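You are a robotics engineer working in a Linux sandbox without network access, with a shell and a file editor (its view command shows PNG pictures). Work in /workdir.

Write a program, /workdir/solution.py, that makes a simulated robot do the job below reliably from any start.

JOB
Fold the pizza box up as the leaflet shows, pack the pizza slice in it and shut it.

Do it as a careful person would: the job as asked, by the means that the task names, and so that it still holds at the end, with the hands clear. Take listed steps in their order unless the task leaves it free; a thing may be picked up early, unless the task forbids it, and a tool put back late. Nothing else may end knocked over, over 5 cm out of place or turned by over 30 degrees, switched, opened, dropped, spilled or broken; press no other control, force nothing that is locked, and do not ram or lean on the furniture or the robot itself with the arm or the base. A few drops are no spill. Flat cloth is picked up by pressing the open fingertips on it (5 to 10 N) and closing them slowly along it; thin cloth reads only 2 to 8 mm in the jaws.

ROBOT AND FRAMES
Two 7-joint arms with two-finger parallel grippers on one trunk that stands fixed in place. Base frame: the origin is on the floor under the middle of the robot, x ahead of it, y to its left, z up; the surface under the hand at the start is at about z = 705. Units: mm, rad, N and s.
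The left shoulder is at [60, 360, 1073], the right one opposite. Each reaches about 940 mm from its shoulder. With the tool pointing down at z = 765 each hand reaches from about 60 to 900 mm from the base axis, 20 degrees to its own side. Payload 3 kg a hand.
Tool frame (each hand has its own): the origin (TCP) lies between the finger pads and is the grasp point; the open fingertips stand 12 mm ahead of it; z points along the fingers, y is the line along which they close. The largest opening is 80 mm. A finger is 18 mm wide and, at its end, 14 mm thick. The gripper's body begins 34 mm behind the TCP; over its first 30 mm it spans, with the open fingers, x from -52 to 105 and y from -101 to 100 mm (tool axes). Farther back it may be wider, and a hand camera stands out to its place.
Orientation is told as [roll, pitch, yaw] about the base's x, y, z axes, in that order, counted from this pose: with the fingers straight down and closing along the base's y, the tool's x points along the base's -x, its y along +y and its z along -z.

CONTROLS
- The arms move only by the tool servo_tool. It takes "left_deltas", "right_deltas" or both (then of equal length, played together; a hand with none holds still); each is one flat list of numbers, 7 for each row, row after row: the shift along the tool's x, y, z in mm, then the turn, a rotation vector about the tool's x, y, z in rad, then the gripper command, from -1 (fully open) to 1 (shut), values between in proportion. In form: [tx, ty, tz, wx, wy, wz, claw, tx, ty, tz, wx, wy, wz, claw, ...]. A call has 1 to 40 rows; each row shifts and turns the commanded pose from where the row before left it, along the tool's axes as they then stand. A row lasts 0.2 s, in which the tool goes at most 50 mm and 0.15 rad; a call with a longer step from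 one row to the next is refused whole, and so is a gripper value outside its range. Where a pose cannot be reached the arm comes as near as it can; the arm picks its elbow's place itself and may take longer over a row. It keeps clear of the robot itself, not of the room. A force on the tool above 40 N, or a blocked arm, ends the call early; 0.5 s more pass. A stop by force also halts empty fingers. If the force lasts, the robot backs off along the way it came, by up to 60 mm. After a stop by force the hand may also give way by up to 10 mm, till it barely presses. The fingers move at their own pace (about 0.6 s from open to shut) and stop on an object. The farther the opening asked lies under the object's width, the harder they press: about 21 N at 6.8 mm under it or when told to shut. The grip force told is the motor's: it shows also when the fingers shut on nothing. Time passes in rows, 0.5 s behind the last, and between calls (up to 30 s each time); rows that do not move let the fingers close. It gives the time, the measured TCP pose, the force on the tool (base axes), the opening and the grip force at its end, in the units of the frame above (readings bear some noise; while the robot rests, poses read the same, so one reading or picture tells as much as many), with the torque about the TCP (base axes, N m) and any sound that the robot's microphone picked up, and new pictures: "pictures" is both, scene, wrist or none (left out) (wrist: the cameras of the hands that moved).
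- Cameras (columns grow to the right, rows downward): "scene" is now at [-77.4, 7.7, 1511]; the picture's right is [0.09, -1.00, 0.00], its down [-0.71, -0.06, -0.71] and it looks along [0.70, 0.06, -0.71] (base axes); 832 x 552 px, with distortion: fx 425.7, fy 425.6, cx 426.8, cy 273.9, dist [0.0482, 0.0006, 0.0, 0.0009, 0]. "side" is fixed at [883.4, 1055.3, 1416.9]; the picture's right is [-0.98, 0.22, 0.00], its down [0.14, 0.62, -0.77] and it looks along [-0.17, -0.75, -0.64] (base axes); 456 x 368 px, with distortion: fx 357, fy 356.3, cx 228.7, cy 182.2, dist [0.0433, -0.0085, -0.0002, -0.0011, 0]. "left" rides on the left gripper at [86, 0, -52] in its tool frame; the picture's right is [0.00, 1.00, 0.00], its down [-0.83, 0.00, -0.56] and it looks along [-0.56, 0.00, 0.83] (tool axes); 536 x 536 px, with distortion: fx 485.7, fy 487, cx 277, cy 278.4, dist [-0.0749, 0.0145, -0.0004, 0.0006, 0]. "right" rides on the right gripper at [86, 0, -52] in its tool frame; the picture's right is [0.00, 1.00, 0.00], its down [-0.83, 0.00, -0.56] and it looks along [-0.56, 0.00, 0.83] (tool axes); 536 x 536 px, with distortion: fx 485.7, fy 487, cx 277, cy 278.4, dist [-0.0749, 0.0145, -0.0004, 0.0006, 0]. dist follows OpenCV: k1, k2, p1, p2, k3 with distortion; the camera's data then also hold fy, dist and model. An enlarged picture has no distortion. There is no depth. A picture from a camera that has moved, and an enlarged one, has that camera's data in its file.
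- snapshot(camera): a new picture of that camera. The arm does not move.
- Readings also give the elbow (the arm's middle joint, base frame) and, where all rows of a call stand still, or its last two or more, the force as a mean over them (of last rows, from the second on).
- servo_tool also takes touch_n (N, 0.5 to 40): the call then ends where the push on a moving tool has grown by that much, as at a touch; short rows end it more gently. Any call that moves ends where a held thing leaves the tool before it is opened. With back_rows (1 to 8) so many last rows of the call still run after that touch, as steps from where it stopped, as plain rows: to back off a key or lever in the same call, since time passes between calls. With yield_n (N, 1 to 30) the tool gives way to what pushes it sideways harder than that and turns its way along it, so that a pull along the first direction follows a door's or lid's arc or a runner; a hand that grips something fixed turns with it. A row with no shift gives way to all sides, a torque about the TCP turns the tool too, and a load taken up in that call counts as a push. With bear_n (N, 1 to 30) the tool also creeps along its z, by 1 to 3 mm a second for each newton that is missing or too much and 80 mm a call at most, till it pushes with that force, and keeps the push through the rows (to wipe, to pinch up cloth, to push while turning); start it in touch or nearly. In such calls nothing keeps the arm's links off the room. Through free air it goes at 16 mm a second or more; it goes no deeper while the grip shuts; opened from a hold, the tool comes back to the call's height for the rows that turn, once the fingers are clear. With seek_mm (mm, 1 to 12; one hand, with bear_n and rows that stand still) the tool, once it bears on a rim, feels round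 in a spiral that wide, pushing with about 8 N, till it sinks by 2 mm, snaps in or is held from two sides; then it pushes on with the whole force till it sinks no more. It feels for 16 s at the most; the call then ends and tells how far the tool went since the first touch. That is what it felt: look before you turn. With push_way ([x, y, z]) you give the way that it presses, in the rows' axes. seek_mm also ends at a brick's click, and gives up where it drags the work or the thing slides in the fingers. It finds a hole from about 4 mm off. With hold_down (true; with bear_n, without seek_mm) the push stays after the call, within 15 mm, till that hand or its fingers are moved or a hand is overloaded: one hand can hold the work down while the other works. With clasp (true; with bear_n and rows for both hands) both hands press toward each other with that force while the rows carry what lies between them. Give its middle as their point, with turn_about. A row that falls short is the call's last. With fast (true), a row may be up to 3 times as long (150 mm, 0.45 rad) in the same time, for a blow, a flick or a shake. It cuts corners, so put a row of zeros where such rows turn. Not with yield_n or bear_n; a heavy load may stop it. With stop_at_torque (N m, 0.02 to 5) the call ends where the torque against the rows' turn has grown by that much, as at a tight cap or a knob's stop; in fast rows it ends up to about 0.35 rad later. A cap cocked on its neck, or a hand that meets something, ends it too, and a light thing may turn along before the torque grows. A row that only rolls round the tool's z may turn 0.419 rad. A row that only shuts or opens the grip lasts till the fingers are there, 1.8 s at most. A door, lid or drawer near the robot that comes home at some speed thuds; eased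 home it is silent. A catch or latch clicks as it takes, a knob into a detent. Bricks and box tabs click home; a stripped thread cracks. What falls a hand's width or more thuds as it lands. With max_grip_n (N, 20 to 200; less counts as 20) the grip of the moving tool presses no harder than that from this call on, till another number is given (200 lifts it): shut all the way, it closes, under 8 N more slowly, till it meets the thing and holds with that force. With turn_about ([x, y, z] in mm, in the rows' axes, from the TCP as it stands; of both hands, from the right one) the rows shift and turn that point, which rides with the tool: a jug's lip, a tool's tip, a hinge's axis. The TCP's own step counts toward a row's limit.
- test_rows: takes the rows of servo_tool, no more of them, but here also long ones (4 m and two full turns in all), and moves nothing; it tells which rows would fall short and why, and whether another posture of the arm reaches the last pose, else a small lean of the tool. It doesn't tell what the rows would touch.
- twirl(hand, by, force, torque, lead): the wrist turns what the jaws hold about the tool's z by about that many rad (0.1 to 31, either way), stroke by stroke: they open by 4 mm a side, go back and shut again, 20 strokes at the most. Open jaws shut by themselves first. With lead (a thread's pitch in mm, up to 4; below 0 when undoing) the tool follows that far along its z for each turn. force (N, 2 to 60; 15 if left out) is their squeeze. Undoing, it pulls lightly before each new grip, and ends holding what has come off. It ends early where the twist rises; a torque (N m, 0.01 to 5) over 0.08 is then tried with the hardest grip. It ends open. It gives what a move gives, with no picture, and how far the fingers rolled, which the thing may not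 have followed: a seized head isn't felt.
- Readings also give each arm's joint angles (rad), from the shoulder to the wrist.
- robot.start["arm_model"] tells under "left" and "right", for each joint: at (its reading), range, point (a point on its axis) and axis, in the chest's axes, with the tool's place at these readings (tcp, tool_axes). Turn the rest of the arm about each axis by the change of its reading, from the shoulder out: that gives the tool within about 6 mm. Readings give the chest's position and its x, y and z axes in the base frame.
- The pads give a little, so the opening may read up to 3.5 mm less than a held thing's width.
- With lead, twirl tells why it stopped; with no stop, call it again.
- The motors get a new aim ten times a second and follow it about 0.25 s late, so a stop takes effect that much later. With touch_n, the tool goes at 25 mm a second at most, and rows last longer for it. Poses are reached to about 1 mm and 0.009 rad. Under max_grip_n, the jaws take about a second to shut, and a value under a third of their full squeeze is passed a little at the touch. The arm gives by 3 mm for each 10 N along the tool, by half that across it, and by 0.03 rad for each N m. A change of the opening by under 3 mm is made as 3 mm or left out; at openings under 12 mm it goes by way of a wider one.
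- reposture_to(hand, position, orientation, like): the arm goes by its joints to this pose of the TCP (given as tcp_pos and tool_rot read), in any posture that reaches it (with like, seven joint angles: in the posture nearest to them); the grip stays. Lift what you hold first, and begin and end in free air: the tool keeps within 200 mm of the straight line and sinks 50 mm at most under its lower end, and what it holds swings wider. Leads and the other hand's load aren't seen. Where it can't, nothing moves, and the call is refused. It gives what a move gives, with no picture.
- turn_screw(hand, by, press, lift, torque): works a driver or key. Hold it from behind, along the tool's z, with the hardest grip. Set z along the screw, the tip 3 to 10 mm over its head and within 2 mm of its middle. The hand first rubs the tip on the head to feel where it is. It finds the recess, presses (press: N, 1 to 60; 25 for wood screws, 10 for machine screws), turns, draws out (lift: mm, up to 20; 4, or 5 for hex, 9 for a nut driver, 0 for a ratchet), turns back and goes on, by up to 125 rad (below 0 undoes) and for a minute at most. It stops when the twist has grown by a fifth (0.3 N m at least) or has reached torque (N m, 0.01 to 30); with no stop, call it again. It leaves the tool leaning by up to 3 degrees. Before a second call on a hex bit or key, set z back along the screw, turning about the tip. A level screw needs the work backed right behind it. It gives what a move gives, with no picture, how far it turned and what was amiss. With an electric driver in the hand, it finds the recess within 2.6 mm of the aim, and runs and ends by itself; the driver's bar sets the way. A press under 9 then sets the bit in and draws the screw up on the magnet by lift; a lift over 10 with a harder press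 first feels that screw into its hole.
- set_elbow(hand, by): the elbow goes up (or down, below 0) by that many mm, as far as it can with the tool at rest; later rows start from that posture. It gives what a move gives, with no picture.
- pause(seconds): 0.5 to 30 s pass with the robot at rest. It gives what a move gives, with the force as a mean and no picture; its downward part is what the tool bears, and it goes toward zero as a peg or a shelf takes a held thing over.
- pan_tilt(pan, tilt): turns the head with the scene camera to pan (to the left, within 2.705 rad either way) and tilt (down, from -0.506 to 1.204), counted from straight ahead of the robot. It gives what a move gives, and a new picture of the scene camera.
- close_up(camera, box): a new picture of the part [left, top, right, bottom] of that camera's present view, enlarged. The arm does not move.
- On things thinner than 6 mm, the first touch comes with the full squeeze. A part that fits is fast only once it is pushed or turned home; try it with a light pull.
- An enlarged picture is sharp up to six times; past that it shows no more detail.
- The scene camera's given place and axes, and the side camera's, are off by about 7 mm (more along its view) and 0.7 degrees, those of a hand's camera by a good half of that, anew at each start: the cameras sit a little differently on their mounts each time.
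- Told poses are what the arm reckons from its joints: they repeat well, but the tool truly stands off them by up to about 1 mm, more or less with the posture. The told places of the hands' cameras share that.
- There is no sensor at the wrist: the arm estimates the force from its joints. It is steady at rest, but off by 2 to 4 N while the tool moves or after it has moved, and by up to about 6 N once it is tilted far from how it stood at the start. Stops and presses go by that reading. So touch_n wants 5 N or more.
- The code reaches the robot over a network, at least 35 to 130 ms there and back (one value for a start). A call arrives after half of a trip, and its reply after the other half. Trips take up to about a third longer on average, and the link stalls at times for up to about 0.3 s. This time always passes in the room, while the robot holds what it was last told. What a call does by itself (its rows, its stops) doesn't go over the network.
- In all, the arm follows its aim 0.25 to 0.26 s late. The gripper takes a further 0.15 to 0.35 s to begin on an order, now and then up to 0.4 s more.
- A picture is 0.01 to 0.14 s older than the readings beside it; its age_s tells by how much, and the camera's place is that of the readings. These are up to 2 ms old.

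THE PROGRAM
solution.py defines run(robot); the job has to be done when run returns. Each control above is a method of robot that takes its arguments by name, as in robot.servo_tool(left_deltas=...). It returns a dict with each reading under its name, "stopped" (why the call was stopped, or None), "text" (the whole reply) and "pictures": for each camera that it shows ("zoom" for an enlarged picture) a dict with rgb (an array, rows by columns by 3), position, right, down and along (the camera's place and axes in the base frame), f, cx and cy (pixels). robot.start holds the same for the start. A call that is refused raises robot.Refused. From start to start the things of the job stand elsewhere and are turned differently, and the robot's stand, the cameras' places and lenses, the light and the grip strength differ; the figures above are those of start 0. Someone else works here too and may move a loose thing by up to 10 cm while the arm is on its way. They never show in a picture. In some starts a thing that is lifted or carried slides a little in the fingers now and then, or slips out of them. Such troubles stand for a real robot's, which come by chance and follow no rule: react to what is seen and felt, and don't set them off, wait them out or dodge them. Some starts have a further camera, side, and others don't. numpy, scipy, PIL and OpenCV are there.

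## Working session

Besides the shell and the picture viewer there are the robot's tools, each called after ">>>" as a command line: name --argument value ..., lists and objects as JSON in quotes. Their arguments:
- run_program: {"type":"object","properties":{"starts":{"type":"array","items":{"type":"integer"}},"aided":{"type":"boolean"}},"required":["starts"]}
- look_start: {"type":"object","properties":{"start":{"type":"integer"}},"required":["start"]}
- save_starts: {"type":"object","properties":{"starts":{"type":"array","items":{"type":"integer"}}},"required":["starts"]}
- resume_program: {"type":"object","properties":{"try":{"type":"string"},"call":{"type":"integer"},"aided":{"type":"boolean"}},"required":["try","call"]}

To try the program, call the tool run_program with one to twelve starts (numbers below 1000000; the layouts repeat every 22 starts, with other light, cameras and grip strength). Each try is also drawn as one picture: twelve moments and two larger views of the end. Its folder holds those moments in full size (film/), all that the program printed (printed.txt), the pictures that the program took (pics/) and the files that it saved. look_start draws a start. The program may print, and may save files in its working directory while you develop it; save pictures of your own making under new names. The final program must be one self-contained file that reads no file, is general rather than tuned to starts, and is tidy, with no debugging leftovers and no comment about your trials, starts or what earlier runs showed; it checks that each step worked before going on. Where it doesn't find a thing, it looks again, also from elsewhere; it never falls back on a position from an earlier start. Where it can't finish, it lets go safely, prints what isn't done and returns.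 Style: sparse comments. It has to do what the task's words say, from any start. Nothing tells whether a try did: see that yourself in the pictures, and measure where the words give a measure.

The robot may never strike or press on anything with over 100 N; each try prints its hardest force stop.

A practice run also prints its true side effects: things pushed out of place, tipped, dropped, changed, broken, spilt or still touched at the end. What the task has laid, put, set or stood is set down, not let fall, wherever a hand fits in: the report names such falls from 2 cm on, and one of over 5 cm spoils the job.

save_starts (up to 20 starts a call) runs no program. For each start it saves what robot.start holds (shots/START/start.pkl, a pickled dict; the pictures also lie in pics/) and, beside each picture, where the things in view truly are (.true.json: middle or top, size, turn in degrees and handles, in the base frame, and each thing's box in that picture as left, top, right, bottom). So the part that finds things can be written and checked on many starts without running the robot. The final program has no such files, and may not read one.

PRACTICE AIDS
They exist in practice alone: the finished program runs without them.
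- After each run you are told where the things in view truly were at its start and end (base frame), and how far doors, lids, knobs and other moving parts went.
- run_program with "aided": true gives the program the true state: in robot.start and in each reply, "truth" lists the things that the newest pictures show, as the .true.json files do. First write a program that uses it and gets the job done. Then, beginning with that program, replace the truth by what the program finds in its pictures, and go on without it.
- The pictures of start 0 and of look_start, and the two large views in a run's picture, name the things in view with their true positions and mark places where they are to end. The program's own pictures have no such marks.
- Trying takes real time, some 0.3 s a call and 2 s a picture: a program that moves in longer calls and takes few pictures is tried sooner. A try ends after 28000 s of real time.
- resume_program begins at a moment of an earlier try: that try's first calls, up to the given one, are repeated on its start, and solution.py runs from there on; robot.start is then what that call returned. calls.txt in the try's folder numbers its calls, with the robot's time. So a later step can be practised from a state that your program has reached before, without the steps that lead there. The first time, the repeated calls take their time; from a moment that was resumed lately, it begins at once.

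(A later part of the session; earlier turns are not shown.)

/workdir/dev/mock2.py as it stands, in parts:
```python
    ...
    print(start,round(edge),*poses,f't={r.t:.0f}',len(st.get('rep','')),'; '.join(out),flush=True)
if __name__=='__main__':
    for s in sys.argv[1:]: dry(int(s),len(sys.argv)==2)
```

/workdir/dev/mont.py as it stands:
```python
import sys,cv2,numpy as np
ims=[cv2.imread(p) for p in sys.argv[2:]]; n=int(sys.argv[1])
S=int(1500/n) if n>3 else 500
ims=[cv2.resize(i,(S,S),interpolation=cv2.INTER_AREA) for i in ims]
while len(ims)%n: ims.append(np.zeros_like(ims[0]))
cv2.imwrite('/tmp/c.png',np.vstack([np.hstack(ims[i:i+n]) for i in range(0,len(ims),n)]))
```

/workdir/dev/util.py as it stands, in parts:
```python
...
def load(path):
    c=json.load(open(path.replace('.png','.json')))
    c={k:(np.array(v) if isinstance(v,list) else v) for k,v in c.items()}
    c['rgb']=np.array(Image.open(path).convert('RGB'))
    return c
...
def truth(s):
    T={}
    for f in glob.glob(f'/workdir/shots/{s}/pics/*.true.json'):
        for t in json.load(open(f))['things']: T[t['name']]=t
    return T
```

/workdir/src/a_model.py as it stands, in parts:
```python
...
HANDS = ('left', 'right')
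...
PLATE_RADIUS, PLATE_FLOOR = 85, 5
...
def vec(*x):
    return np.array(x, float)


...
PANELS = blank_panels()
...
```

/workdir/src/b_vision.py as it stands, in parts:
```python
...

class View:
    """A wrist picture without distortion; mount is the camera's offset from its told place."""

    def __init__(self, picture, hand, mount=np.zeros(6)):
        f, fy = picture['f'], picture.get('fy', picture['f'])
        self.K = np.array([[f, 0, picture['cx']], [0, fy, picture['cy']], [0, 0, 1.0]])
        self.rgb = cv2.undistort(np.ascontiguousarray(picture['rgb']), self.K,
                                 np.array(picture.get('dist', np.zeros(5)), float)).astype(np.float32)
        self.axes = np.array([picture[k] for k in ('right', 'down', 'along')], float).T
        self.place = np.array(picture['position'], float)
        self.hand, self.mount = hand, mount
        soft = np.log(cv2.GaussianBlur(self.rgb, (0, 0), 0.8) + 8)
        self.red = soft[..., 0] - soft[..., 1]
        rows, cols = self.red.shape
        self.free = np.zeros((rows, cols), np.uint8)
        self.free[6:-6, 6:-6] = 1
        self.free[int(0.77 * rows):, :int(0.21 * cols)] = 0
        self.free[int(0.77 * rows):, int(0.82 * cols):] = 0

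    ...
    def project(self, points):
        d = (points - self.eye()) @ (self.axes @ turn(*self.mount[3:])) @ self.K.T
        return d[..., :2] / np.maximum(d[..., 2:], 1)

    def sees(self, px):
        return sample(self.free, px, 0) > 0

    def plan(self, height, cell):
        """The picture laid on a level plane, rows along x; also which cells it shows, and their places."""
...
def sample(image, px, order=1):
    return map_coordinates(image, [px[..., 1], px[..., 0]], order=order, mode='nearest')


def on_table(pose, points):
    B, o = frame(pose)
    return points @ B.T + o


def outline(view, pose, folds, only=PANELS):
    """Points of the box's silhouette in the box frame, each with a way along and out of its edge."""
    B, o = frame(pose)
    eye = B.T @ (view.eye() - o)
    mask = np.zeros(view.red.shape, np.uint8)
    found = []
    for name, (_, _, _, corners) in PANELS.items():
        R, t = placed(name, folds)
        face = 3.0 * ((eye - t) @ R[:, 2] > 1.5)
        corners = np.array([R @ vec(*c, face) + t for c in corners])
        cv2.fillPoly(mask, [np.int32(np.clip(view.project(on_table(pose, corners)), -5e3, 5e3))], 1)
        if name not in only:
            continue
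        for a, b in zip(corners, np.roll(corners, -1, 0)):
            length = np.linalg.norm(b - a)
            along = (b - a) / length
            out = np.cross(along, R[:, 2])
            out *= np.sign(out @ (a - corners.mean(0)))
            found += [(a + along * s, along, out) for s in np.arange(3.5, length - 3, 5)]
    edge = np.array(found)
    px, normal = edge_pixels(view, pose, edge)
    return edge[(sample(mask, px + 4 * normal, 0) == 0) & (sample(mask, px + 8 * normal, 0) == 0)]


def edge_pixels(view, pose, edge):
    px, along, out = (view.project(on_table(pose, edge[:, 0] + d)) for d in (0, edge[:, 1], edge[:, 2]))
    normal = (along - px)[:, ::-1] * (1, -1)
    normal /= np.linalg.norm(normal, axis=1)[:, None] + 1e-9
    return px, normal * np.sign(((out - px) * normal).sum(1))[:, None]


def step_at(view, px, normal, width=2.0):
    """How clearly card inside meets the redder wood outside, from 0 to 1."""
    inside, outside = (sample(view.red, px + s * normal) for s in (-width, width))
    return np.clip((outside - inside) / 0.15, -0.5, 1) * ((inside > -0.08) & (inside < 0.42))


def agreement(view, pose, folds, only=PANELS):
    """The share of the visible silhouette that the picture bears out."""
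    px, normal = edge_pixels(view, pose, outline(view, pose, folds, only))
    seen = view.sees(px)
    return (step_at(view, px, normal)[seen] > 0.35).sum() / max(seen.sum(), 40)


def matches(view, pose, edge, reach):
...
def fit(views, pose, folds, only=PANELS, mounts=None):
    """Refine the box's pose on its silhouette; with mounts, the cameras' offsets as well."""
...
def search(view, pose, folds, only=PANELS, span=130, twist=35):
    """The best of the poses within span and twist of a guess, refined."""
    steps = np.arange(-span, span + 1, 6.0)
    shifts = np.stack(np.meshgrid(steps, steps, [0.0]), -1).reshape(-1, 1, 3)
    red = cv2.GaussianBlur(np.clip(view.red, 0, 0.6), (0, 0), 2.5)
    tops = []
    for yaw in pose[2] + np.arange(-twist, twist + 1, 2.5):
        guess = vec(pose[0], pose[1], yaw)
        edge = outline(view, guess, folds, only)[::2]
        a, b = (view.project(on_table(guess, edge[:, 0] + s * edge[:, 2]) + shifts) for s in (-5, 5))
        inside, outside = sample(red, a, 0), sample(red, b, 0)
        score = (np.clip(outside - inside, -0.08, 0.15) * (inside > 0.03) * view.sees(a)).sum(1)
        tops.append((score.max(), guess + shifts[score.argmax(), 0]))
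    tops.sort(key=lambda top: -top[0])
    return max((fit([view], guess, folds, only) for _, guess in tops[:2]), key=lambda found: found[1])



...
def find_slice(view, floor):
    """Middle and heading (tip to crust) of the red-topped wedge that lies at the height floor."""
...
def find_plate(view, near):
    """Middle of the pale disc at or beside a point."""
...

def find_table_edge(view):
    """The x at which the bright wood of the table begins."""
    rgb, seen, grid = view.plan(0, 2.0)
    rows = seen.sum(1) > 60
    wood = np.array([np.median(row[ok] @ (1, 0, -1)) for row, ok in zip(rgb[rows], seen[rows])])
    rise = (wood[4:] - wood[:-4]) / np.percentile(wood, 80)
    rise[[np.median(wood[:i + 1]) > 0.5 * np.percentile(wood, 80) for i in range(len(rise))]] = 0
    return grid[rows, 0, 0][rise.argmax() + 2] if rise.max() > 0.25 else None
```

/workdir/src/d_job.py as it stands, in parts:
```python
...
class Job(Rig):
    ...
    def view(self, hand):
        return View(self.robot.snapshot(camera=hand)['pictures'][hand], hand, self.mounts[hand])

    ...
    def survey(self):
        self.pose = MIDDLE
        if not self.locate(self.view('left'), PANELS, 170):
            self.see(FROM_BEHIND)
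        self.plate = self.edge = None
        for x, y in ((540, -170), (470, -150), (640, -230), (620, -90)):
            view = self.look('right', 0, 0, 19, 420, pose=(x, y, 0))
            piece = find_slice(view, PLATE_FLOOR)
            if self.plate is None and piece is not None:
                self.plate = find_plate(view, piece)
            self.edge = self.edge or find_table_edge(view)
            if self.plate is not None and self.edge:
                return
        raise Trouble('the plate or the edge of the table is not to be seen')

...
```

View /tmp/c.png

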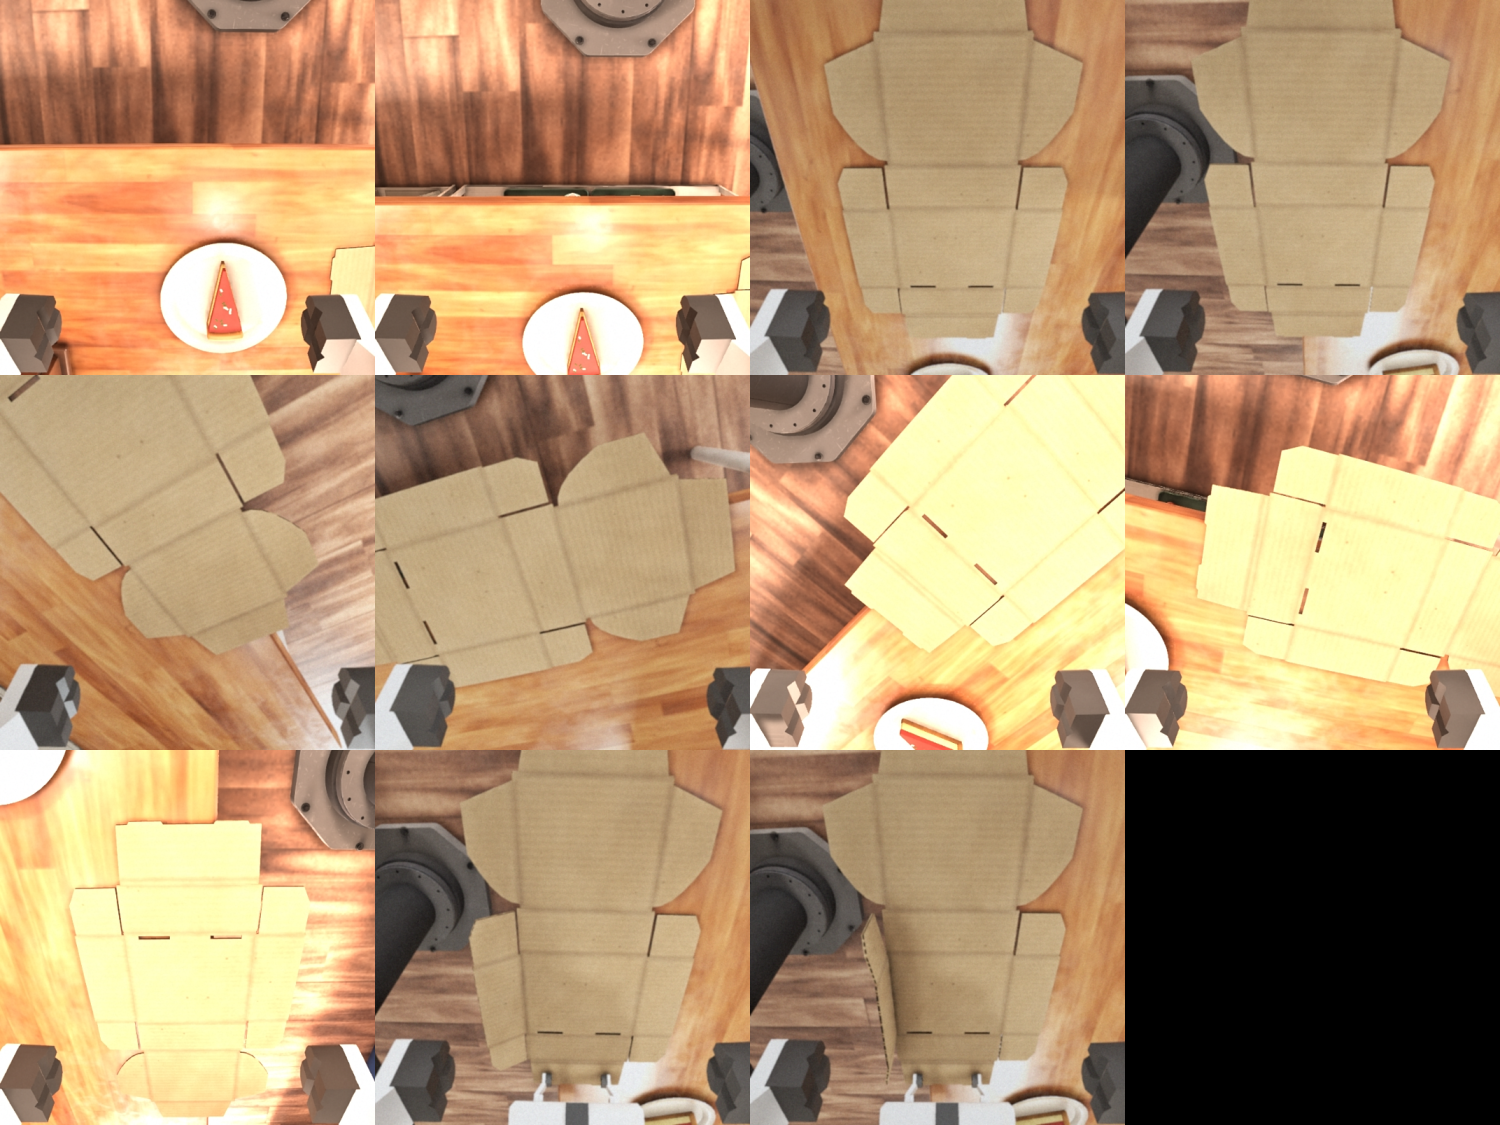

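```bash
cd /workdir; python3 dev/mont.py 6 runs/045_start44/pics/000_right.png runs/045_start44/pics/000_left.png $(for s in 47 48 49 50 52 54 56 58 61 62 64; do echo runs/044_start$s/pics/000_right.png runs/044_start$s/pics/000_left.png; done); cat runs/045_start44/pics/003_right.json | tr -d ' \n'; echo; sed -n 1,12p runs/045_start44/log.txt | cut -c1-400
```

```text
{"position":[429.3,-170.5,1110.2],"right":[-0.0007,1.0,0.0032],"down":[0.9635,-0.0002,0.2677],"along":[0.2677,0.0033,-0.9635],"f":485.7,"cx":277.0,"cy":278.4,"fy":487.0,"dist":[-0.0749,0.0145,-0.0004,0.0006,0],"model":"radial","age_s":0.126}
taken

t: 2.9
left_tcp_pos: [475.3, 261.8, 1012.2]
left_tool_rot: [0.0, 0.002, 0.0]
left_contact_force: [0.0, 0.7, -0.2]
left_wrist_torque: [-0.08, 0.0, 0.1]
left_finger_gap: 80.0
left_gripper_force: 0.1
left_joint angles: [0.101, -0.29, 0.129, 2.545, 0.047, 0.885, 0.195]
left_elbow: [47.0, 351.0, 1399.0]
right_tcp_pos: [495.4, -170.2, 1033.6]
```

View /tmp/c.png

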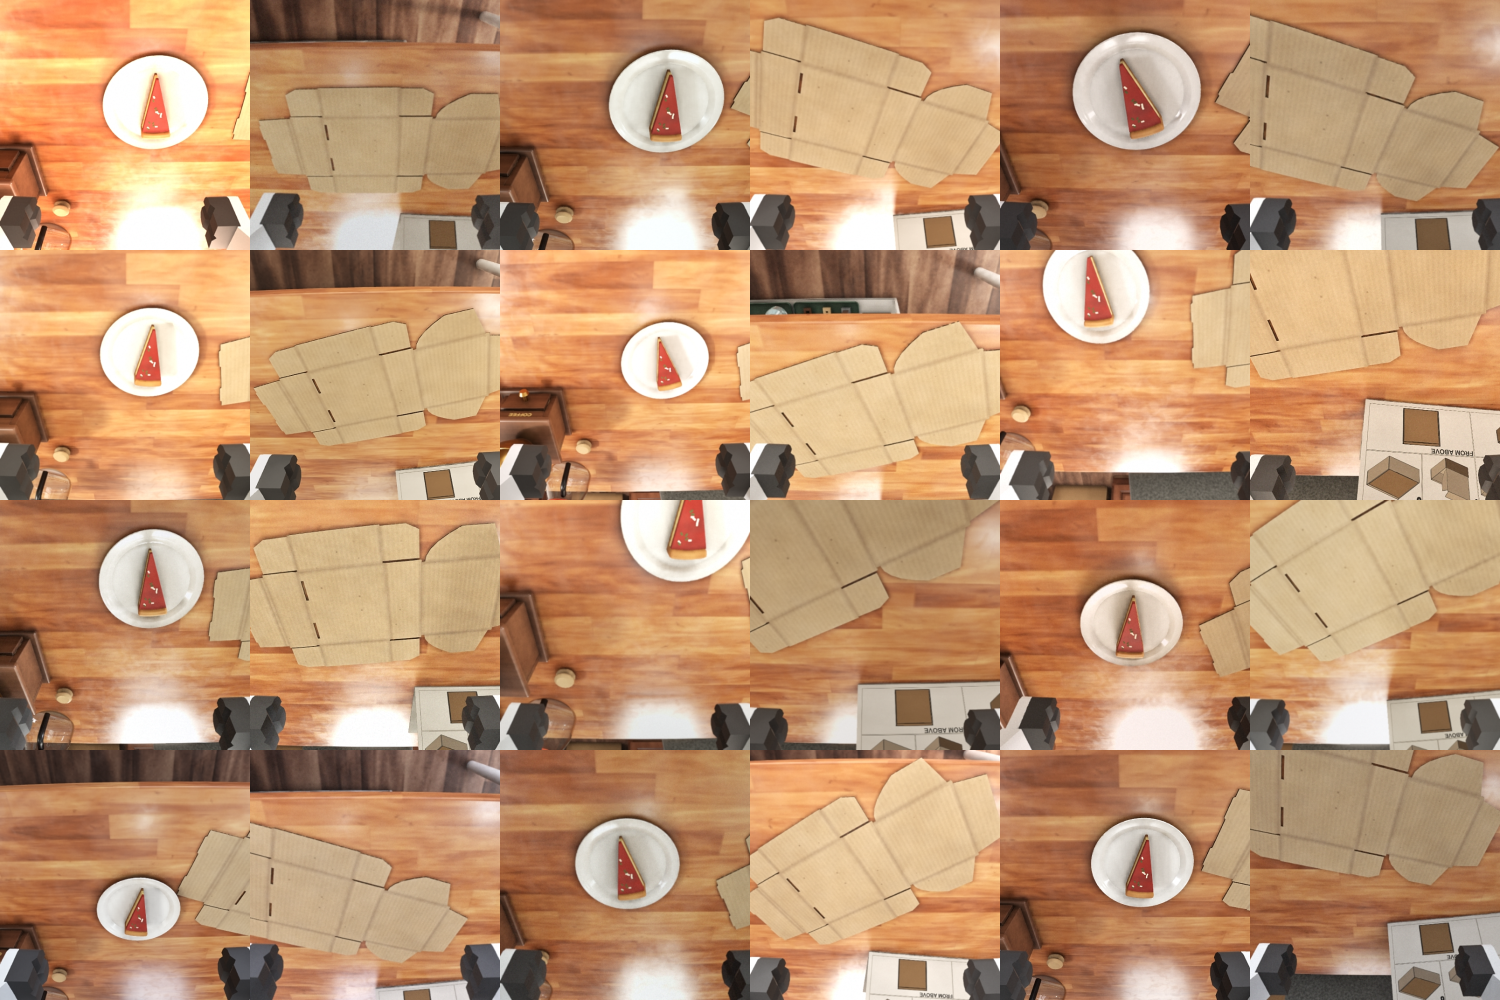

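```bash
cd /workdir; cat dev/util.py | head -50; cat dev/tv1.py | head -40; ls shots | wc -l; ls shots/0 shots/0/pics
```

```text
import json, pickle, glob, numpy as np, cv2
from PIL import Image
def load(path):
    c=json.load(open(path.replace('.png','.json')))
    c={k:(np.array(v) if isinstance(v,list) else v) for k,v in c.items()}
    c['rgb']=np.array(Image.open(path).convert('RGB'))
    return c
def project(c,P):
    d=np.asarray(P,float)-c['position']
    z=d@c['along']; x=d@c['right']/z; y=d@c['down']/z
    if c.get('dist') is not None:
        k1,k2,p1,p2,k3=c['dist']; r2=x*x+y*y; g=1+k1*r2+k2*r2*r2+k3*r2**3
        x,y=x*g+2*p1*x*y+p2*(r2+2*x*x), y*g+p1*(r2+2*y*y)+2*p2*x*y
    return np.stack([c['f']*x+c['cx'],c.get('fy',c['f'])*y+c['cy']],-1)
def ortho(c,o,yaw,ur,vr,z,s):
    u=np.arange(ur[0],ur[1],1/s); v=np.arange(vr[0],vr[1],1/s)
    V,U=np.meshgrid(v,u)
    P=np.stack([o[0]+U*np.cos(yaw)-V*np.sin(yaw),o[1]+U*np.sin(yaw)+V*np.cos(yaw),np.full_like(U,z)],-1)
    m=project(c,P).astype(np.float32)
    return cv2.remap(c['rgb'],m[...,0],m[...,1],cv2.INTER_CUBIC)
def truth(s):
    T={}
    for f in glob.glob(f'/workdir/shots/{s}/pics/*.true.json'):
        for t in json.load(open(f))['things']: T[t['name']]=t
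    return T
import sys,time; sys.path.insert(0,'/workdir/dev')
from util import truth,pickle
exec(open('/workdir/src/a_model.py').read()+open('/workdir/src/b_vision.py').read())
for s in range(int(sys.argv[1]),int(sys.argv[2])):
    d=pickle.load(open(f'/workdir/shots/{s}/start.pkl','rb')); b=truth(s)['pizza box']; t=time.time()
    v=View(d['pictures']['left'],'left'); p,q=search(v,vec(655,150,5),{},span=150)
    print(s,np.round(p-vec(*b['centre'][:2],b['yaw']),1),round(q,2),round(time.time()-t,1),end=' | ' if s%3<2 else '\n')
40
shots/0:
pics
start.pkl

shots/0/pics:
000_left.json
000_left.png
000_left.true.json
000_right.json
000_right.png
000_right.true.json
000_scene.json
000_scene.png
000_scene.true.json
000_side.json
000_side.png
000_side.true.json
```

>>> save_starts --starts '[100,101,102,103,104,105,106,107,108,109,110,111,112,113,114,115,116,117,118,119]'

```text
shots/100: start.pkl, pics/000_scene.true.json, pics/000_right.true.json, pics/000_left.true.json, pics/000_side.true.json
shots/101: start.pkl, pics/000_scene.true.json, pics/000_right.true.json, pics/000_left.true.json, pics/000_side.true.json
shots/102: start.pkl, pics/000_scene.true.json, pics/000_right.true.json, pics/000_left.true.json, pics/000_side.true.json
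shots/103: start.pkl, pics/000_scene.true.json, pics/000_right.true.json, pics/000_left.true.json, pics/000_side.true.json
shots/104: start.pkl, pics/000_scene.true.json, pics/000_right.true.json, pics/000_left.true.json, pics/000_side.true.json
shots/105: start.pkl, pics/000_scene.true.json, pics/000_right.true.json, pics/000_left.true.json, pics/000_side.true.json
shots/106: start.pkl, pics/000_scene.true.json, pics/000_right.true.json, pics/000_left.true.json, pics/000_side.true.json
shots/107: start.pkl, pics/000_scene.true.json, pics/000_right.true.json, pics/000_left.true.json, pics/000_side.true.json
shots/108: start.pkl, pics/000_scene.true.json, pics/000_right.true.json, pics/000_left.true.json, pics/000_side.true.json
shots/109: start.pkl, pics/000_scene.true.json, pics/000_right.true.json, pics/000_left.true.json, pics/000_side.true.json
shots/110: start.pkl, pics/000_scene.true.json, pics/000_right.true.json, pics/000_left.true.json, pics/000_side.true.json
shots/111: start.pkl, pics/000_scene.true.json, pics/000_right.true.json, pics/000_left.true.json, pics/000_side.true.json
shots/112: start.pkl, pics/000_scene.true.json, pics/000_right.true.json, pics/000_left.true.json, pics/000_side.true.json
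shots/113: start.pkl, pics/000_scene.true.json, pics/000_right.true.json, pics/000_left.true.json, pics/000_side.true.json
shots/114: start.pkl, pics/000_scene.true.json, pics/000_right.true.json, pics/000_left.true.json, pics/000_side.true.json
shots/115: start.pkl, pics/000_scene.true.json, pics/000_right.true.json, pics/000_left.true.json, pics/000_side.true.json
shots/116: start.pkl, pics/000_scene.true.json, pics/000_right.true.json, pics/000_left.true.json, pics/000_side.true.json
shots/117: start.pkl, pics/000_scene.true.json, pics/000_right.true.json, pics/000_left.true.json, pics/000_side.true.json
shots/118: start.pkl, pics/000_scene.true.json, pics/000_right.true.json, pics/000_left.true.json, pics/000_side.true.json
shots/119: start.pkl, pics/000_scene.true.json, pics/000_right.true.json, pics/000_left.true.json, pics/000_side.true.json
```

>>> save_starts --starts '[120,121,122,123,124,125,126,127,128,129,130,131,132,133,134,135,136,137,138,139]'

```text
shots/120: start.pkl, pics/000_scene.true.json, pics/000_right.true.json, pics/000_left.true.json, pics/000_side.true.json
shots/121: start.pkl, pics/000_scene.true.json, pics/000_right.true.json, pics/000_left.true.json, pics/000_side.true.json
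shots/122: start.pkl, pics/000_scene.true.json, pics/000_right.true.json, pics/000_left.true.json, pics/000_side.true.json
shots/123: start.pkl, pics/000_scene.true.json, pics/000_right.true.json, pics/000_left.true.json, pics/000_side.true.json
shots/124: start.pkl, pics/000_scene.true.json, pics/000_right.true.json, pics/000_left.true.json, pics/000_side.true.json
shots/125: start.pkl, pics/000_scene.true.json, pics/000_right.true.json, pics/000_left.true.json, pics/000_side.true.json
shots/126: start.pkl, pics/000_scene.true.json, pics/000_right.true.json, pics/000_left.true.json, pics/000_side.true.json
shots/127: start.pkl, pics/000_scene.true.json, pics/000_right.true.json, pics/000_left.true.json, pics/000_side.true.json
shots/128: start.pkl, pics/000_scene.true.json, pics/000_right.true.json, pics/000_left.true.json, pics/000_side.true.json
shots/129: start.pkl, pics/000_scene.true.json, pics/000_right.true.json, pics/000_left.true.json, pics/000_side.true.json
shots/130: start.pkl, pics/000_scene.true.json, pics/000_right.true.json, pics/000_left.true.json, pics/000_side.true.json
shots/131: start.pkl, pics/000_scene.true.json, pics/000_right.true.json, pics/000_left.true.json, pics/000_side.true.json
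shots/132: start.pkl, pics/000_scene.true.json, pics/000_right.true.json, pics/000_left.true.json, pics/000_side.true.json
shots/133: start.pkl, pics/000_scene.true.json, pics/000_right.true.json, pics/000_left.true.json, pics/000_side.true.json
shots/134: start.pkl, pics/000_scene.true.json, pics/000_right.true.json, pics/000_left.true.json, pics/000_side.true.json
shots/135: start.pkl, pics/000_scene.true.json, pics/000_right.true.json, pics/000_left.true.json, pics/000_side.true.json
shots/136: start.pkl, pics/000_scene.true.json, pics/000_right.true.json, pics/000_left.true.json, pics/000_side.true.json
shots/137: start.pkl, pics/000_scene.true.json, pics/000_right.true.json, pics/000_left.true.json, pics/000_side.true.json
shots/138: start.pkl, pics/000_scene.true.json, pics/000_right.true.json, pics/000_left.true.json, pics/000_side.true.json
shots/139: start.pkl, pics/000_scene.true.json, pics/000_right.true.json, pics/000_left.true.json, pics/000_side.true.json
```

```bash
cd /workdir; cat > dev/tv3.py <<'E'
import sys,os; sys.path.insert(0,'/workdir/dev')
from util import truth,pickle
exec(open('/workdir/src/a_model.py').read()+open('/workdir/src/b_vision.py').read())
R=[]
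for s in sorted(map(int,os.listdir('/workdir/shots'))):
    d=pickle.load(open(f'/workdir/shots/{s}/start.pkl','rb')); b=truth(s)['pizza box']; p=vec(*b['centre'][:2],b['yaw'])
    for h in HANDS:
        v=View(d['pictures'][h],h); c=v.rgb[60:400,30:500].reshape(-1,3); red=v.red[60:400,30:500].ravel()
        wood=np.median(c[(np.log(c[:,0]+8)-np.log(c[:,2]+8)>np.percentile(np.log(c[:,0]+8)-np.log(c[:,2]+8),80))],0)
        R.append((wood[1],s,h[0],wood))
R.sort(key=lambda r:r[0])
print(np.percentile([r[0] for r in R],[0,5,25,50,75,90,95,100]))
for r in R[:5]+R[-12:]: print(r[1],r[2],r[3])
E
python3 dev/tv3.py
python3 - <<'E'
import cv2,numpy as np
for n in ('003_right','011_left'):
    i=cv2.imread(f'/workdir/runs/045_start44/pics/{n}.png')[...,::-1]; print(n,np.median(i[230:330,20:100].reshape(-1,3),0))
E
```

```text
[ 74.   88.  101.  117.5 139.  156.2 165.1 183. ]
33 r [131.  74.  42.]
19 r [129.  80.  49.]
111 r [140.  80.  46.]
22 r [151.  86.  55.]
34 r [143.  86.  56.]
10 l [238. 162. 104.]
105 l [228. 163. 112.]
34 l [230. 165. 113.]
112 l [230. 165. 103.]
19 l [193. 167. 118.]
132 l [233. 168. 116.]
116 l [227. 169. 113.]
117 l [252. 175. 112.]
11 l [239. 176. 121.]
31 l [249. 176. 116.]
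7 l [247.5 178.  119. ]
120 l [253. 183. 122.]
003_right [255. 183. 121.]
011_left [184. 128.  86.]
```

```bash
cd /workdir; python3 - <<'E'
p='src/b_vision.py'; s=open(p).read()
i=s.index('def find_table_edge')
s=s[:i]+'''def find_table_edge(view, plate):
    """The x of the last strong line across the picture on the near side of the plate."""
    rgb, seen, grid = view.plan(0, 2.0)
    rows = (seen.sum(1) > 60) & (grid[:, 0, 0] < plate[0] - PLATE_RADIUS)
    shade = np.nanmedian(np.where(seen[..., None], np.log(rgb + 8), np.nan)[rows], 1)
    rise = np.abs(shade[4:] - shade[:-4]).sum(1)
    peaks = [i for i in range(len(rise)) if rise[i] > 0.45 and rise[i] == rise[max(i - 3, 0):i + 4].max()]
    return grid[rows, 0, 0][peaks[-1] + 2] if peaks else None
'''
open(p,'w').write(s)
E
cat > dev/tv4.py <<'E'
import sys,os; sys.path.insert(0,'/workdir/dev')
from util import truth,pickle
exec(open('/workdir/src/a_model.py').read()+open('/workdir/src/b_vision.py').read())
def prof(view,plate):
    rgb, seen, grid = view.plan(0, 2.0)
    rows = (seen.sum(1) > 60) & (grid[:, 0, 0] < plate[0] - PLATE_RADIUS)
    if rows.sum()<6: return []
    shade = np.nanmedian(np.where(seen[..., None], np.log(rgb + 8), np.nan)[rows], 1)
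    rise = np.abs(shade[4:] - shade[:-4]).sum(1)
    return [(int(grid[rows,0,0][i+2]-plate[0]),round(float(rise[i]),2)) for i in range(len(rise)) if rise[i] > 0.2 and rise[i] == rise[max(i - 3, 0):i + 4].max()]
for n in (3,5):
    d=pickle.load(open(f'/workdir/runs/045_start44/v{n:03d}.pkl','rb')); v=View(d['pic'],'right'); pc=find_slice(v,5)
    print(pc, None if pc is None else find_plate(v,pc), prof(v,vec(687,-125)))
for s in sorted(map(int,os.listdir('/workdir/shots')))[:50]:
    d=pickle.load(open(f'/workdir/shots/{s}/start.pkl','rb')); pl=vec(*truth(s)['pizza plate']['centre'][:2])
    for h in HANDS:
        r=prof(View(d['pictures'][h],h),pl)
        if r: print(s,h[0],r[-3:],end=' | ')
E
python3 dev/tv4.py
```

```text
[ 677.64151436 -131.02722416    2.20767431] [ 681.43579657 -129.16698495] [(-311, 0.25), (-289, 0.33), (-205, 1.79), (-121, 0.21)]
None None [(-423, 0.31), (-355, 0.25), (-331, 0.32), (-227, 1.66), (-217, 1.22), (-205, 1.37), (-107, 0.22)]
0 l [(-154, 0.36), (-136, 0.58), (-128, 0.77)] | 0 r [(-178, 0.23), (-162, 0.24), (-94, 0.21)] | 1 l [(-207, 0.38), (-167, 0.32), (-115, 0.65)] | 1 r [(-194, 0.27), (-148, 0.23), (-110, 0.26)] | 2 r [(-120, 0.55), (-92, 0.27)] | 3 l [(-95, 0.24)] | 3 r [(-132, 0.27), (-90, 0.74)] | 4 r [(-132, 0.23), (-124, 0.27), (-96, 0.53)] | 5 l [(-209, 1.96), (-163, 0.3), (-147, 0.24)] | 5 r [(-143, 0.27), (-89, 0.31)] | 6 l [(-238, 1.03), (-224, 0.57), (-176, 0.34)] | 6 r [(-155, 0.24), (-131, 0.24), (-95, 0.51)] | 7 l [(-195, 0.28), (-151, 0.21), (-137, 0.24)] | 8 l [(-166, 0.32), (-124, 0.29), (-104, 0.53)] | 8 r [(-89, 0.94)] | 9 l [(-193, 0.32), (-151, 0.24), (-135, 0.21)] | 9 r [(-108, 0.55)] | 10 l [(-145, 0.27), (-101, 0.58)] | 11 l [(-235, 2.34), (-187, 0.31), (-141, 0.32)] | 11 r [(-108, 0.6)] | 12 r [(-138, 0.22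)] | 13 r [(-164, 0.3), (-116, 0.25), (-90, 0.37)] | 14 r [(-94, 0.44)] | 15 r [(-108, 0.41), (-92, 0.43)] | 16 l [(-184, 0.31), (-144, 0.22)] | 16 r [(-148, 0.23), (-126, 0.23), (-90, 0.51)] | 17 l [(-257, 0.88), (-203, 0.27), (-147, 0.21)] | 17 r [(-155, 0.31), (-119, 0.4), (-93, 0.3)] | 18 r [(-143, 0.22), (-107, 0.5), (-91, 0.26)] | 20 l [(-109, 0.24)] | 20 r [(-129, 0.29), (-89, 0.66)] | 21 l [(-146, 0.75), (-100, 0.23)] | 21 r [(-144, 0.22), (-108, 0.53)] | 22 l [(-200, 1.01), (-156, 0.27), (-130, 0.97)] | 22 r [(-211, 1.8), (-177, 0.3), (-161, 0.31)] | 23 l [(-110, 0.43)] | 24 r [(-116, 0.6)] | 26 l [(-92, 0.32)] | 26 r [(-119, 0.26), (-95, 0.53)] | 27 l [(-202, 0.24), (-164, 0.3)] | Traceback (most recent call last):
  File "/workdir/dev/tv4.py", line 15, in <module>
    d=pickle.load(open(f'/workdir/shots/{s}/start.pkl','rb')); pl=vec(*truth(s)['pizza plate']['centre'][:2])
                                                                       ~~~~~~~~^^^^^^^^^^^^^^^
KeyError: 'pizza plate'
```

```bash
cd /workdir; python3 - <<'E'
p='src/b_vision.py'; s=open(p).read()
s=s.replace("grid[:, 0, 0] < plate[0] - PLATE_RADIUS)","grid[:, 0, 0] < plate[0] - PLATE_RADIUS - 20)")
s=s.replace("""    shade = np.nanmedian(np.where(seen[..., None], np.log(rgb + 8), np.nan)[rows], 1)
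""","""    if rows.sum() < 20:
        return None
    shade = np.nanmedian(np.where(seen[..., None], np.log(rgb + 8), np.nan)[rows], 1)
""")
s=s.replace("""    peaks = [i for i in range(len(rise)) if rise[i] > 0.45 and rise[i] == rise[max(i - 3, 0):i + 4].max()]
    return grid[rows, 0, 0][peaks[-1] + 2] if peaks else None""","""    strong = np.flatnonzero(rise > max(0.8, 0.6 * rise.max()))
    return grid[rows, 0, 0][strong[-1]] + 1 if len(strong) else None""")
open(p,'w').write(s)
p='src/d_job.py'; s=open(p).read()
s=s.replace("""            self.edge = self.edge or find_table_edge(view)
            if self.plate is not None and self.edge:
                return
""","""            if self.plate is not None:
                self.edge = find_table_edge(view, self.plate)
            if self.edge:
                return
""")
open(p,'w').write(s)
E
cat > dev/ov.py <<'E'
# overlay: python3 dev/ov.py NCOL pkl... (true pose & angles, calibrated mount)
import sys,pickle
exec(open('/workdir/src/a_model.py').read()+open('/workdir/src/b_vision.py').read())
def overlay(d,pose=None,folds=None,mount=None):
    v=View(d['pic'],d['hand'],d['mount'] if mount is None else mount); pose=d['p'] if pose is None else pose
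    folds={**d['folds'],**d['a']} if folds is None else folds
    px,n=edge_pixels(v,pose,outline(v,pose,folds)); sc=step_at(v,px,n); im=np.uint8(v.rgb[...,::-1]).copy()
    for p,s,ok in zip(px,sc,v.sees(px)):
        if ok: cv2.circle(im,tuple(np.int32(p)),2,(0,160,0) if s>0.35 else (255,0,0),-1)
    cv2.putText(im,f"{d['n']} {agreement(v,pose,folds):.2f}",(200,530),0,0.7,(0,0,0),2)
    return im
if __name__=='__main__':
    n=int(sys.argv[1]); ims=[overlay(pickle.load(open(p,'rb'))) for p in sys.argv[2:]]
    while len(ims)%n: ims.append(0*ims[0])
    im=np.vstack([np.hstack(ims[i:i+n]) for i in range(0,len(ims),n)]); f=min(1,1600/im.shape[1])
    cv2.imwrite('/tmp/c.png',cv2.resize(im,None,fx=f,fy=f,interpolation=cv2.INTER_AREA))
E
cd runs/045_start44; python3 ../../dev/ov.py 3 v010.pkl v059.pkl v068.pkl; cd ../..; python3 - <<'E'
import pickle
exec(open('/workdir/src/a_model.py').read()+open('/workdir/src/b_vision.py').read())
for n in (3,5):
    d=pickle.load(open(f'/workdir/runs/045_start44/v{n:03d}.pkl','rb')); print(find_table_edge(View(d['pic'],'right'),vec(681,-129)))
E
```

```text
478.8812558380903
482.32980180554114
```

View /tmp/c.png

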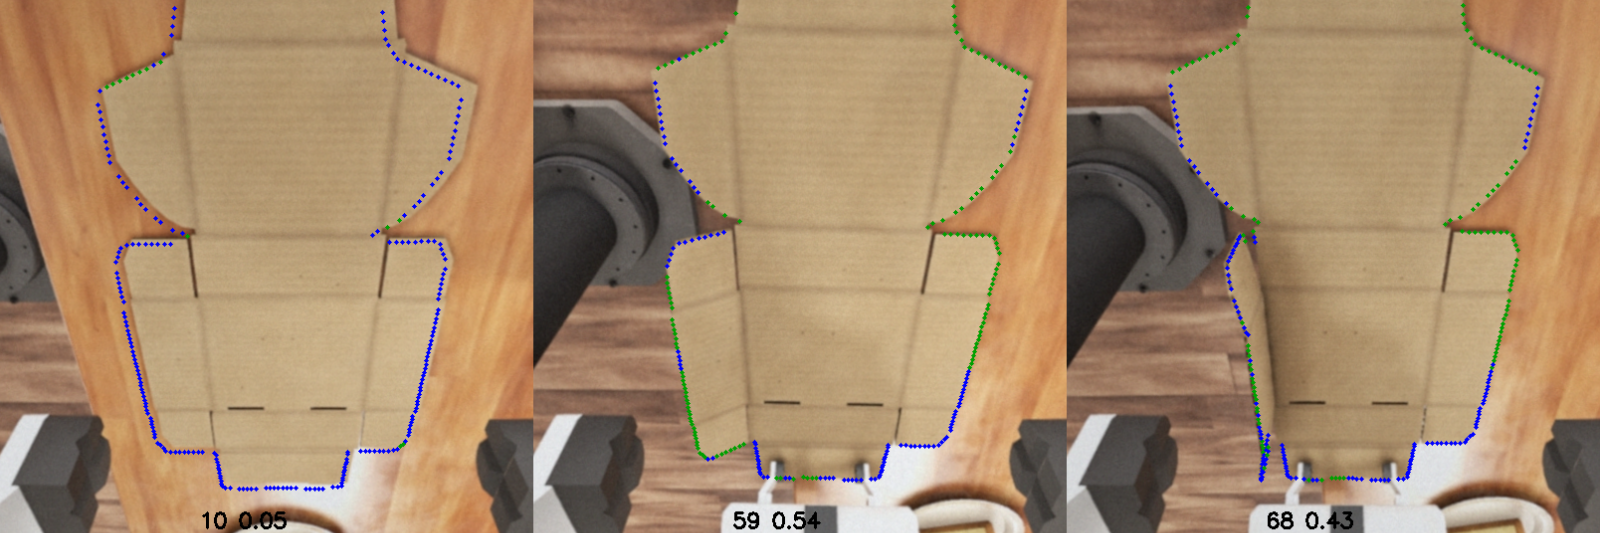

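```bash
cd /workdir; cp src/b_vision.py dev/b_vision_old.py; python3 - <<'E'
p='src/b_vision.py'; s=open(p).read()
s=s.replace("""        soft = np.log(cv2.GaussianBlur(self.rgb, (0, 0), 0.8) + 8)
        self.red = soft[..., 0] - soft[..., 1]
        rows, cols = self.red.shape
""","""        self.odd = unlike_card(self.rgb)
        rows, cols = self.odd.shape
""")
s=s.replace("""class View:
""","""def unlike_card(rgb):
    \"\"\"By how much each pixel is redder or paler than the card, the yellowest thing in view.\"\"\"
    hue = -np.diff(np.log(cv2.GaussianBlur(rgb, (0, 0), 0.8) + 8))
    middle = cv2.blur(hue, (7, 7))[60:-130:4, 90:-90:4].reshape(-1, 2)
    yellow = middle @ (-1.5, 1)
    card = np.median(middle[yellow >= np.percentile(yellow, 75)], 0)
    return np.maximum(hue[..., 0] - card[0], 0) + 0.6 * np.maximum(card[1] - hue[..., 1], 0)


class View:
""")
s=s.replace("view.red","view.odd")
s=s.replace('"""How clearly card inside meets the redder wood outside, from 0 to 1."""','"""How clearly card inside meets something else outside, from 0 to 1."""')
s=s.replace("((inside > -0.08) & (inside < 0.42))","(inside < 0.25)")
s=s.replace("red = cv2.GaussianBlur(np.clip(view.odd, 0, 0.6), (0, 0), 2.5)","odd = cv2.GaussianBlur(np.minimum(view.odd, 0.4), (0, 0), 2.5)")
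s=s.replace("sample(red, a, 0), sample(red, b, 0)","sample(odd, a, 0), sample(odd, b, 0)").replace("(inside > 0.03) * view.sees(a)","(inside < 0.15) * view.sees(a)")
s=s.replace("\n\n\n\ndef ","\n\n\ndef ")
open(p,'w').write(s)
E
cat > dev/tv1.py <<'E'
import sys,time,os; sys.path.insert(0,'/workdir/dev')
from util import truth,pickle
exec(open('/workdir/src/a_model.py').read()+open(sys.argv[1]).read())
E=[]
for s in sorted(map(int,os.listdir('/workdir/shots'))):
    d=pickle.load(open(f'/workdir/shots/{s}/start.pkl','rb')); b=truth(s)['pizza box']; t=time.time()
    v=View(d['pictures']['left'],'left'); p,q=search(v,vec(650,150,0),{},span=170); e=p-vec(*b['centre'][:2],b['yaw']); E.append([*e,q])
    if np.abs(e[:2]).max()>14 or abs(e[2])>2.5 or q<0.6: print(s,np.round(e,1),round(q,2),end=' | ')
print('\n',np.percentile(np.abs(E),[5,50,95],axis=0).round(2))
E
(python3 dev/tv1.py dev/b_vision_old.py > /tmp/o1 & python3 dev/tv1.py src/b_vision.py > /tmp/o2; wait; cat /tmp/o1 /tmp/o2); cd runs/045_start44; python3 ../../dev/ov.py 3 v059.pkl v068.pkl v040.pkl
```

```text
22 [ 2.5  0.4 -0.4] 0.49 | 23 [4.5 4.9 0.8] 0.46 | 25 [ 1.7 -2.6  0.6] 0.58 | 33 [-0.8 -3.3 -0.3] 0.47 | 105 [ 2.7 -0.4 -0.7] 0.59 | 114 [-2.8  0.7  0.1] 0.52 | 116 [ 2.2  1.7 -0.2] 0.45 | 
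 [[0.52 0.24 0.04 0.52]
 [2.76 2.1  0.33 0.82]
 [7.75 5.31 0.95 0.96]]
22 [ 2.5  0.4 -0.4] 0.56 | 23 [4.6 5.  0.8] 0.45 | 25 [ 1.8 -2.5  0.6] 0.58 | 33 [-0.9 -3.2 -0.3] 0.48 | 114 [-2.8  0.8  0. ] 0.52 | 116 [ 2.1  1.7 -0.2] 0.43 | 139 [0.4 1.7 0.7] 0.58 | 
 [[0.44 0.29 0.05 0.55]
 [2.69 2.22 0.33 0.83]
 [7.78 5.47 0.95 0.96]]
```

View /tmp/c.png

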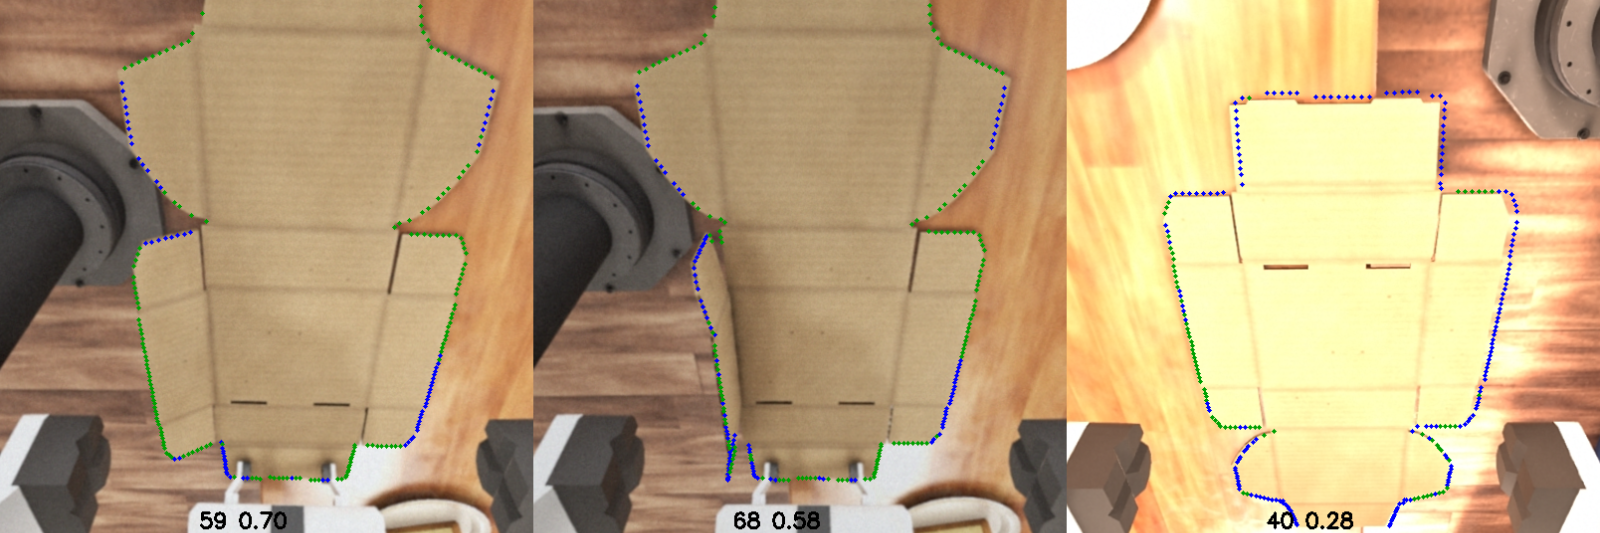

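```bash
cd /workdir; cat > dev/tv5.py <<'E'
import sys,time,os,collections; sys.path.insert(0,'/workdir/dev')
from util import truth,pickle
exec(open('/workdir/src/a_model.py').read()+open('/workdir/src/b_vision.py').read())
R=collections.defaultdict(list); M=[]
for s in sorted(map(int,os.listdir('/workdir/shots'))):
    d=pickle.load(open(f'/workdir/shots/{s}/start.pkl','rb')); b=truth(s)['pizza box']; p=vec(*b['centre'][:2],b['yaw'])
    v=View(d['pictures']['left'],'left'); p,q=fit([v],p,{}); m={h:np.zeros(6) for h in HANDS}; p,q=fit([v],p,{},PANELS,m); M.append(q)
    e=outline(v,p,{}); P,hit,n=matches(v,p,e,4)
    for a,h,nn in zip(P,hit,n):
        out=e[np.argmin(np.linalg.norm(e[:,0]-a,axis=1)),2]; px=v.project(on_table(p,a)); k=(v.project(on_table(p,a+out))-px)@nn
        R[(abs(round(a[0])),round(a[1]))].append((h-px)@nn/k)
print(np.percentile(M,[5,50,95]))
print(' '.join(f'{k}:{np.median(R[k]):.1f}'.replace(', ',',') for k in sorted(R,key=lambda k:(k[1],k[0])) if len(R[k])>20))
E
python3 dev/tv5.py
```

```text
[0.80551215 0.9060953  0.96632918]
(71,-154):1.8 (72,-149):1.7 (72,-144):1.6 (72,-136):2.0 (72,-133):1.4 (76,-130):1.3 (86,-130):0.5 (91,-130):0.5 (96,-130):0.4 (101,-130):0.5 (106,-130):0.5 (111,-130):0.3 (116,-130):0.4 (121,-130):0.4 (126,-128):-0.5 (128,-123):-0.5 (130,-119):-0.2 (132,-114):-0.3 (134,-104):0.0 (134,-99):0.0 (134,-94):-0.0 (134,-89):-0.0 (134,-84):-0.0 (134,-79):-0.1 (134,-74):-0.1 (136,-67):-0.1 (136,-62):0.0 (136,-57):-0.0 (136,-52):-0.0 (136,-47):-0.0 (136,-42):-0.0 (136,-37):-0.0 (136,-32):-0.0 (136,-27):-0.0 (136,-22):-0.0 (136,-17):-0.1 (136,-12):-0.1 (136,-7):-0.0 (136,-2):-0.1 (136,3):-0.1 (136,8):-0.1 (136,13):-0.0 (136,18):-0.1 (136,23):-0.0 (136,28):-0.1 (136,33):-0.1 (136,38):-0.2 (136,43):-0.2 (136,48):-0.2 (136,53):-0.2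 (136,58):-0.2 (136,63):-0.2 (134,74):-0.4 (134,79):-0.3 (134,84):-0.3 (134,89):-0.3 (134,94):-0.3 (134,99):-0.3 (134,104):-0.3 (132,114):-0.5 (130,119):-0.5 (128,123):-0.6 (126,128):-0.7 (86,130):0.3 (91,130):0.3 (96,130):0.3 (101,130):0.3 (106,130):0.3 (111,130):0.3 (116,130):0.3 (121,130):0.2 (72,136):0.2 (72,138):1.6 (75,140):0.6 (83,143):1.4 (91,150):2.0 (95,153):1.9 (101,161):2.3 (104,165):2.4 (106,169):2.4 (112,178):2.4 (114,183):2.4 (116,187):2.3 (120,198):2.7 (120,202):2.7 (120,208):2.6 (120,212):2.7 (120,218):2.7 (120,222):2.6 (120,228):2.6 (120,232):2.6 (120,238):2.6 (117,246):-0.0 (112,248):-0.0 (107,250):0.0 (103,252):0.0 (98,254):0.0 (94,255):-0.0 (89,257):-0.0 (84,259):-0.0 (80,261):-0.0 (72,262):3.3 (75,263):-0.0 (72,266):0.1 (72,268):1.4 (68,271):-0.4 (66,274):-0.0 (65,278):0.5 (65,279):-0.1 (64,283):0.4 (64,284):-0.1 (63,288):0.1 (63,289):0.0 (62,293):0.1 (62,294):-0.0 (61,298):0.1 (61,299):-0.1 (60,302):-0.0 (60,304):-0.1 (59,307):-0.1 (59,309):-0.2 (58,312):-0.1 (58,313):-0.4 (57,317):-0.1 (2,320):0.2 (8,320):0.1 (12,320):0.1 (18,320):0.1 (22,320):0.2 (28,320):0.1 (32,320):0.1 (38,320):0.1 (42,320):0.1 (48,320):0.1 (52,320):0.1
```

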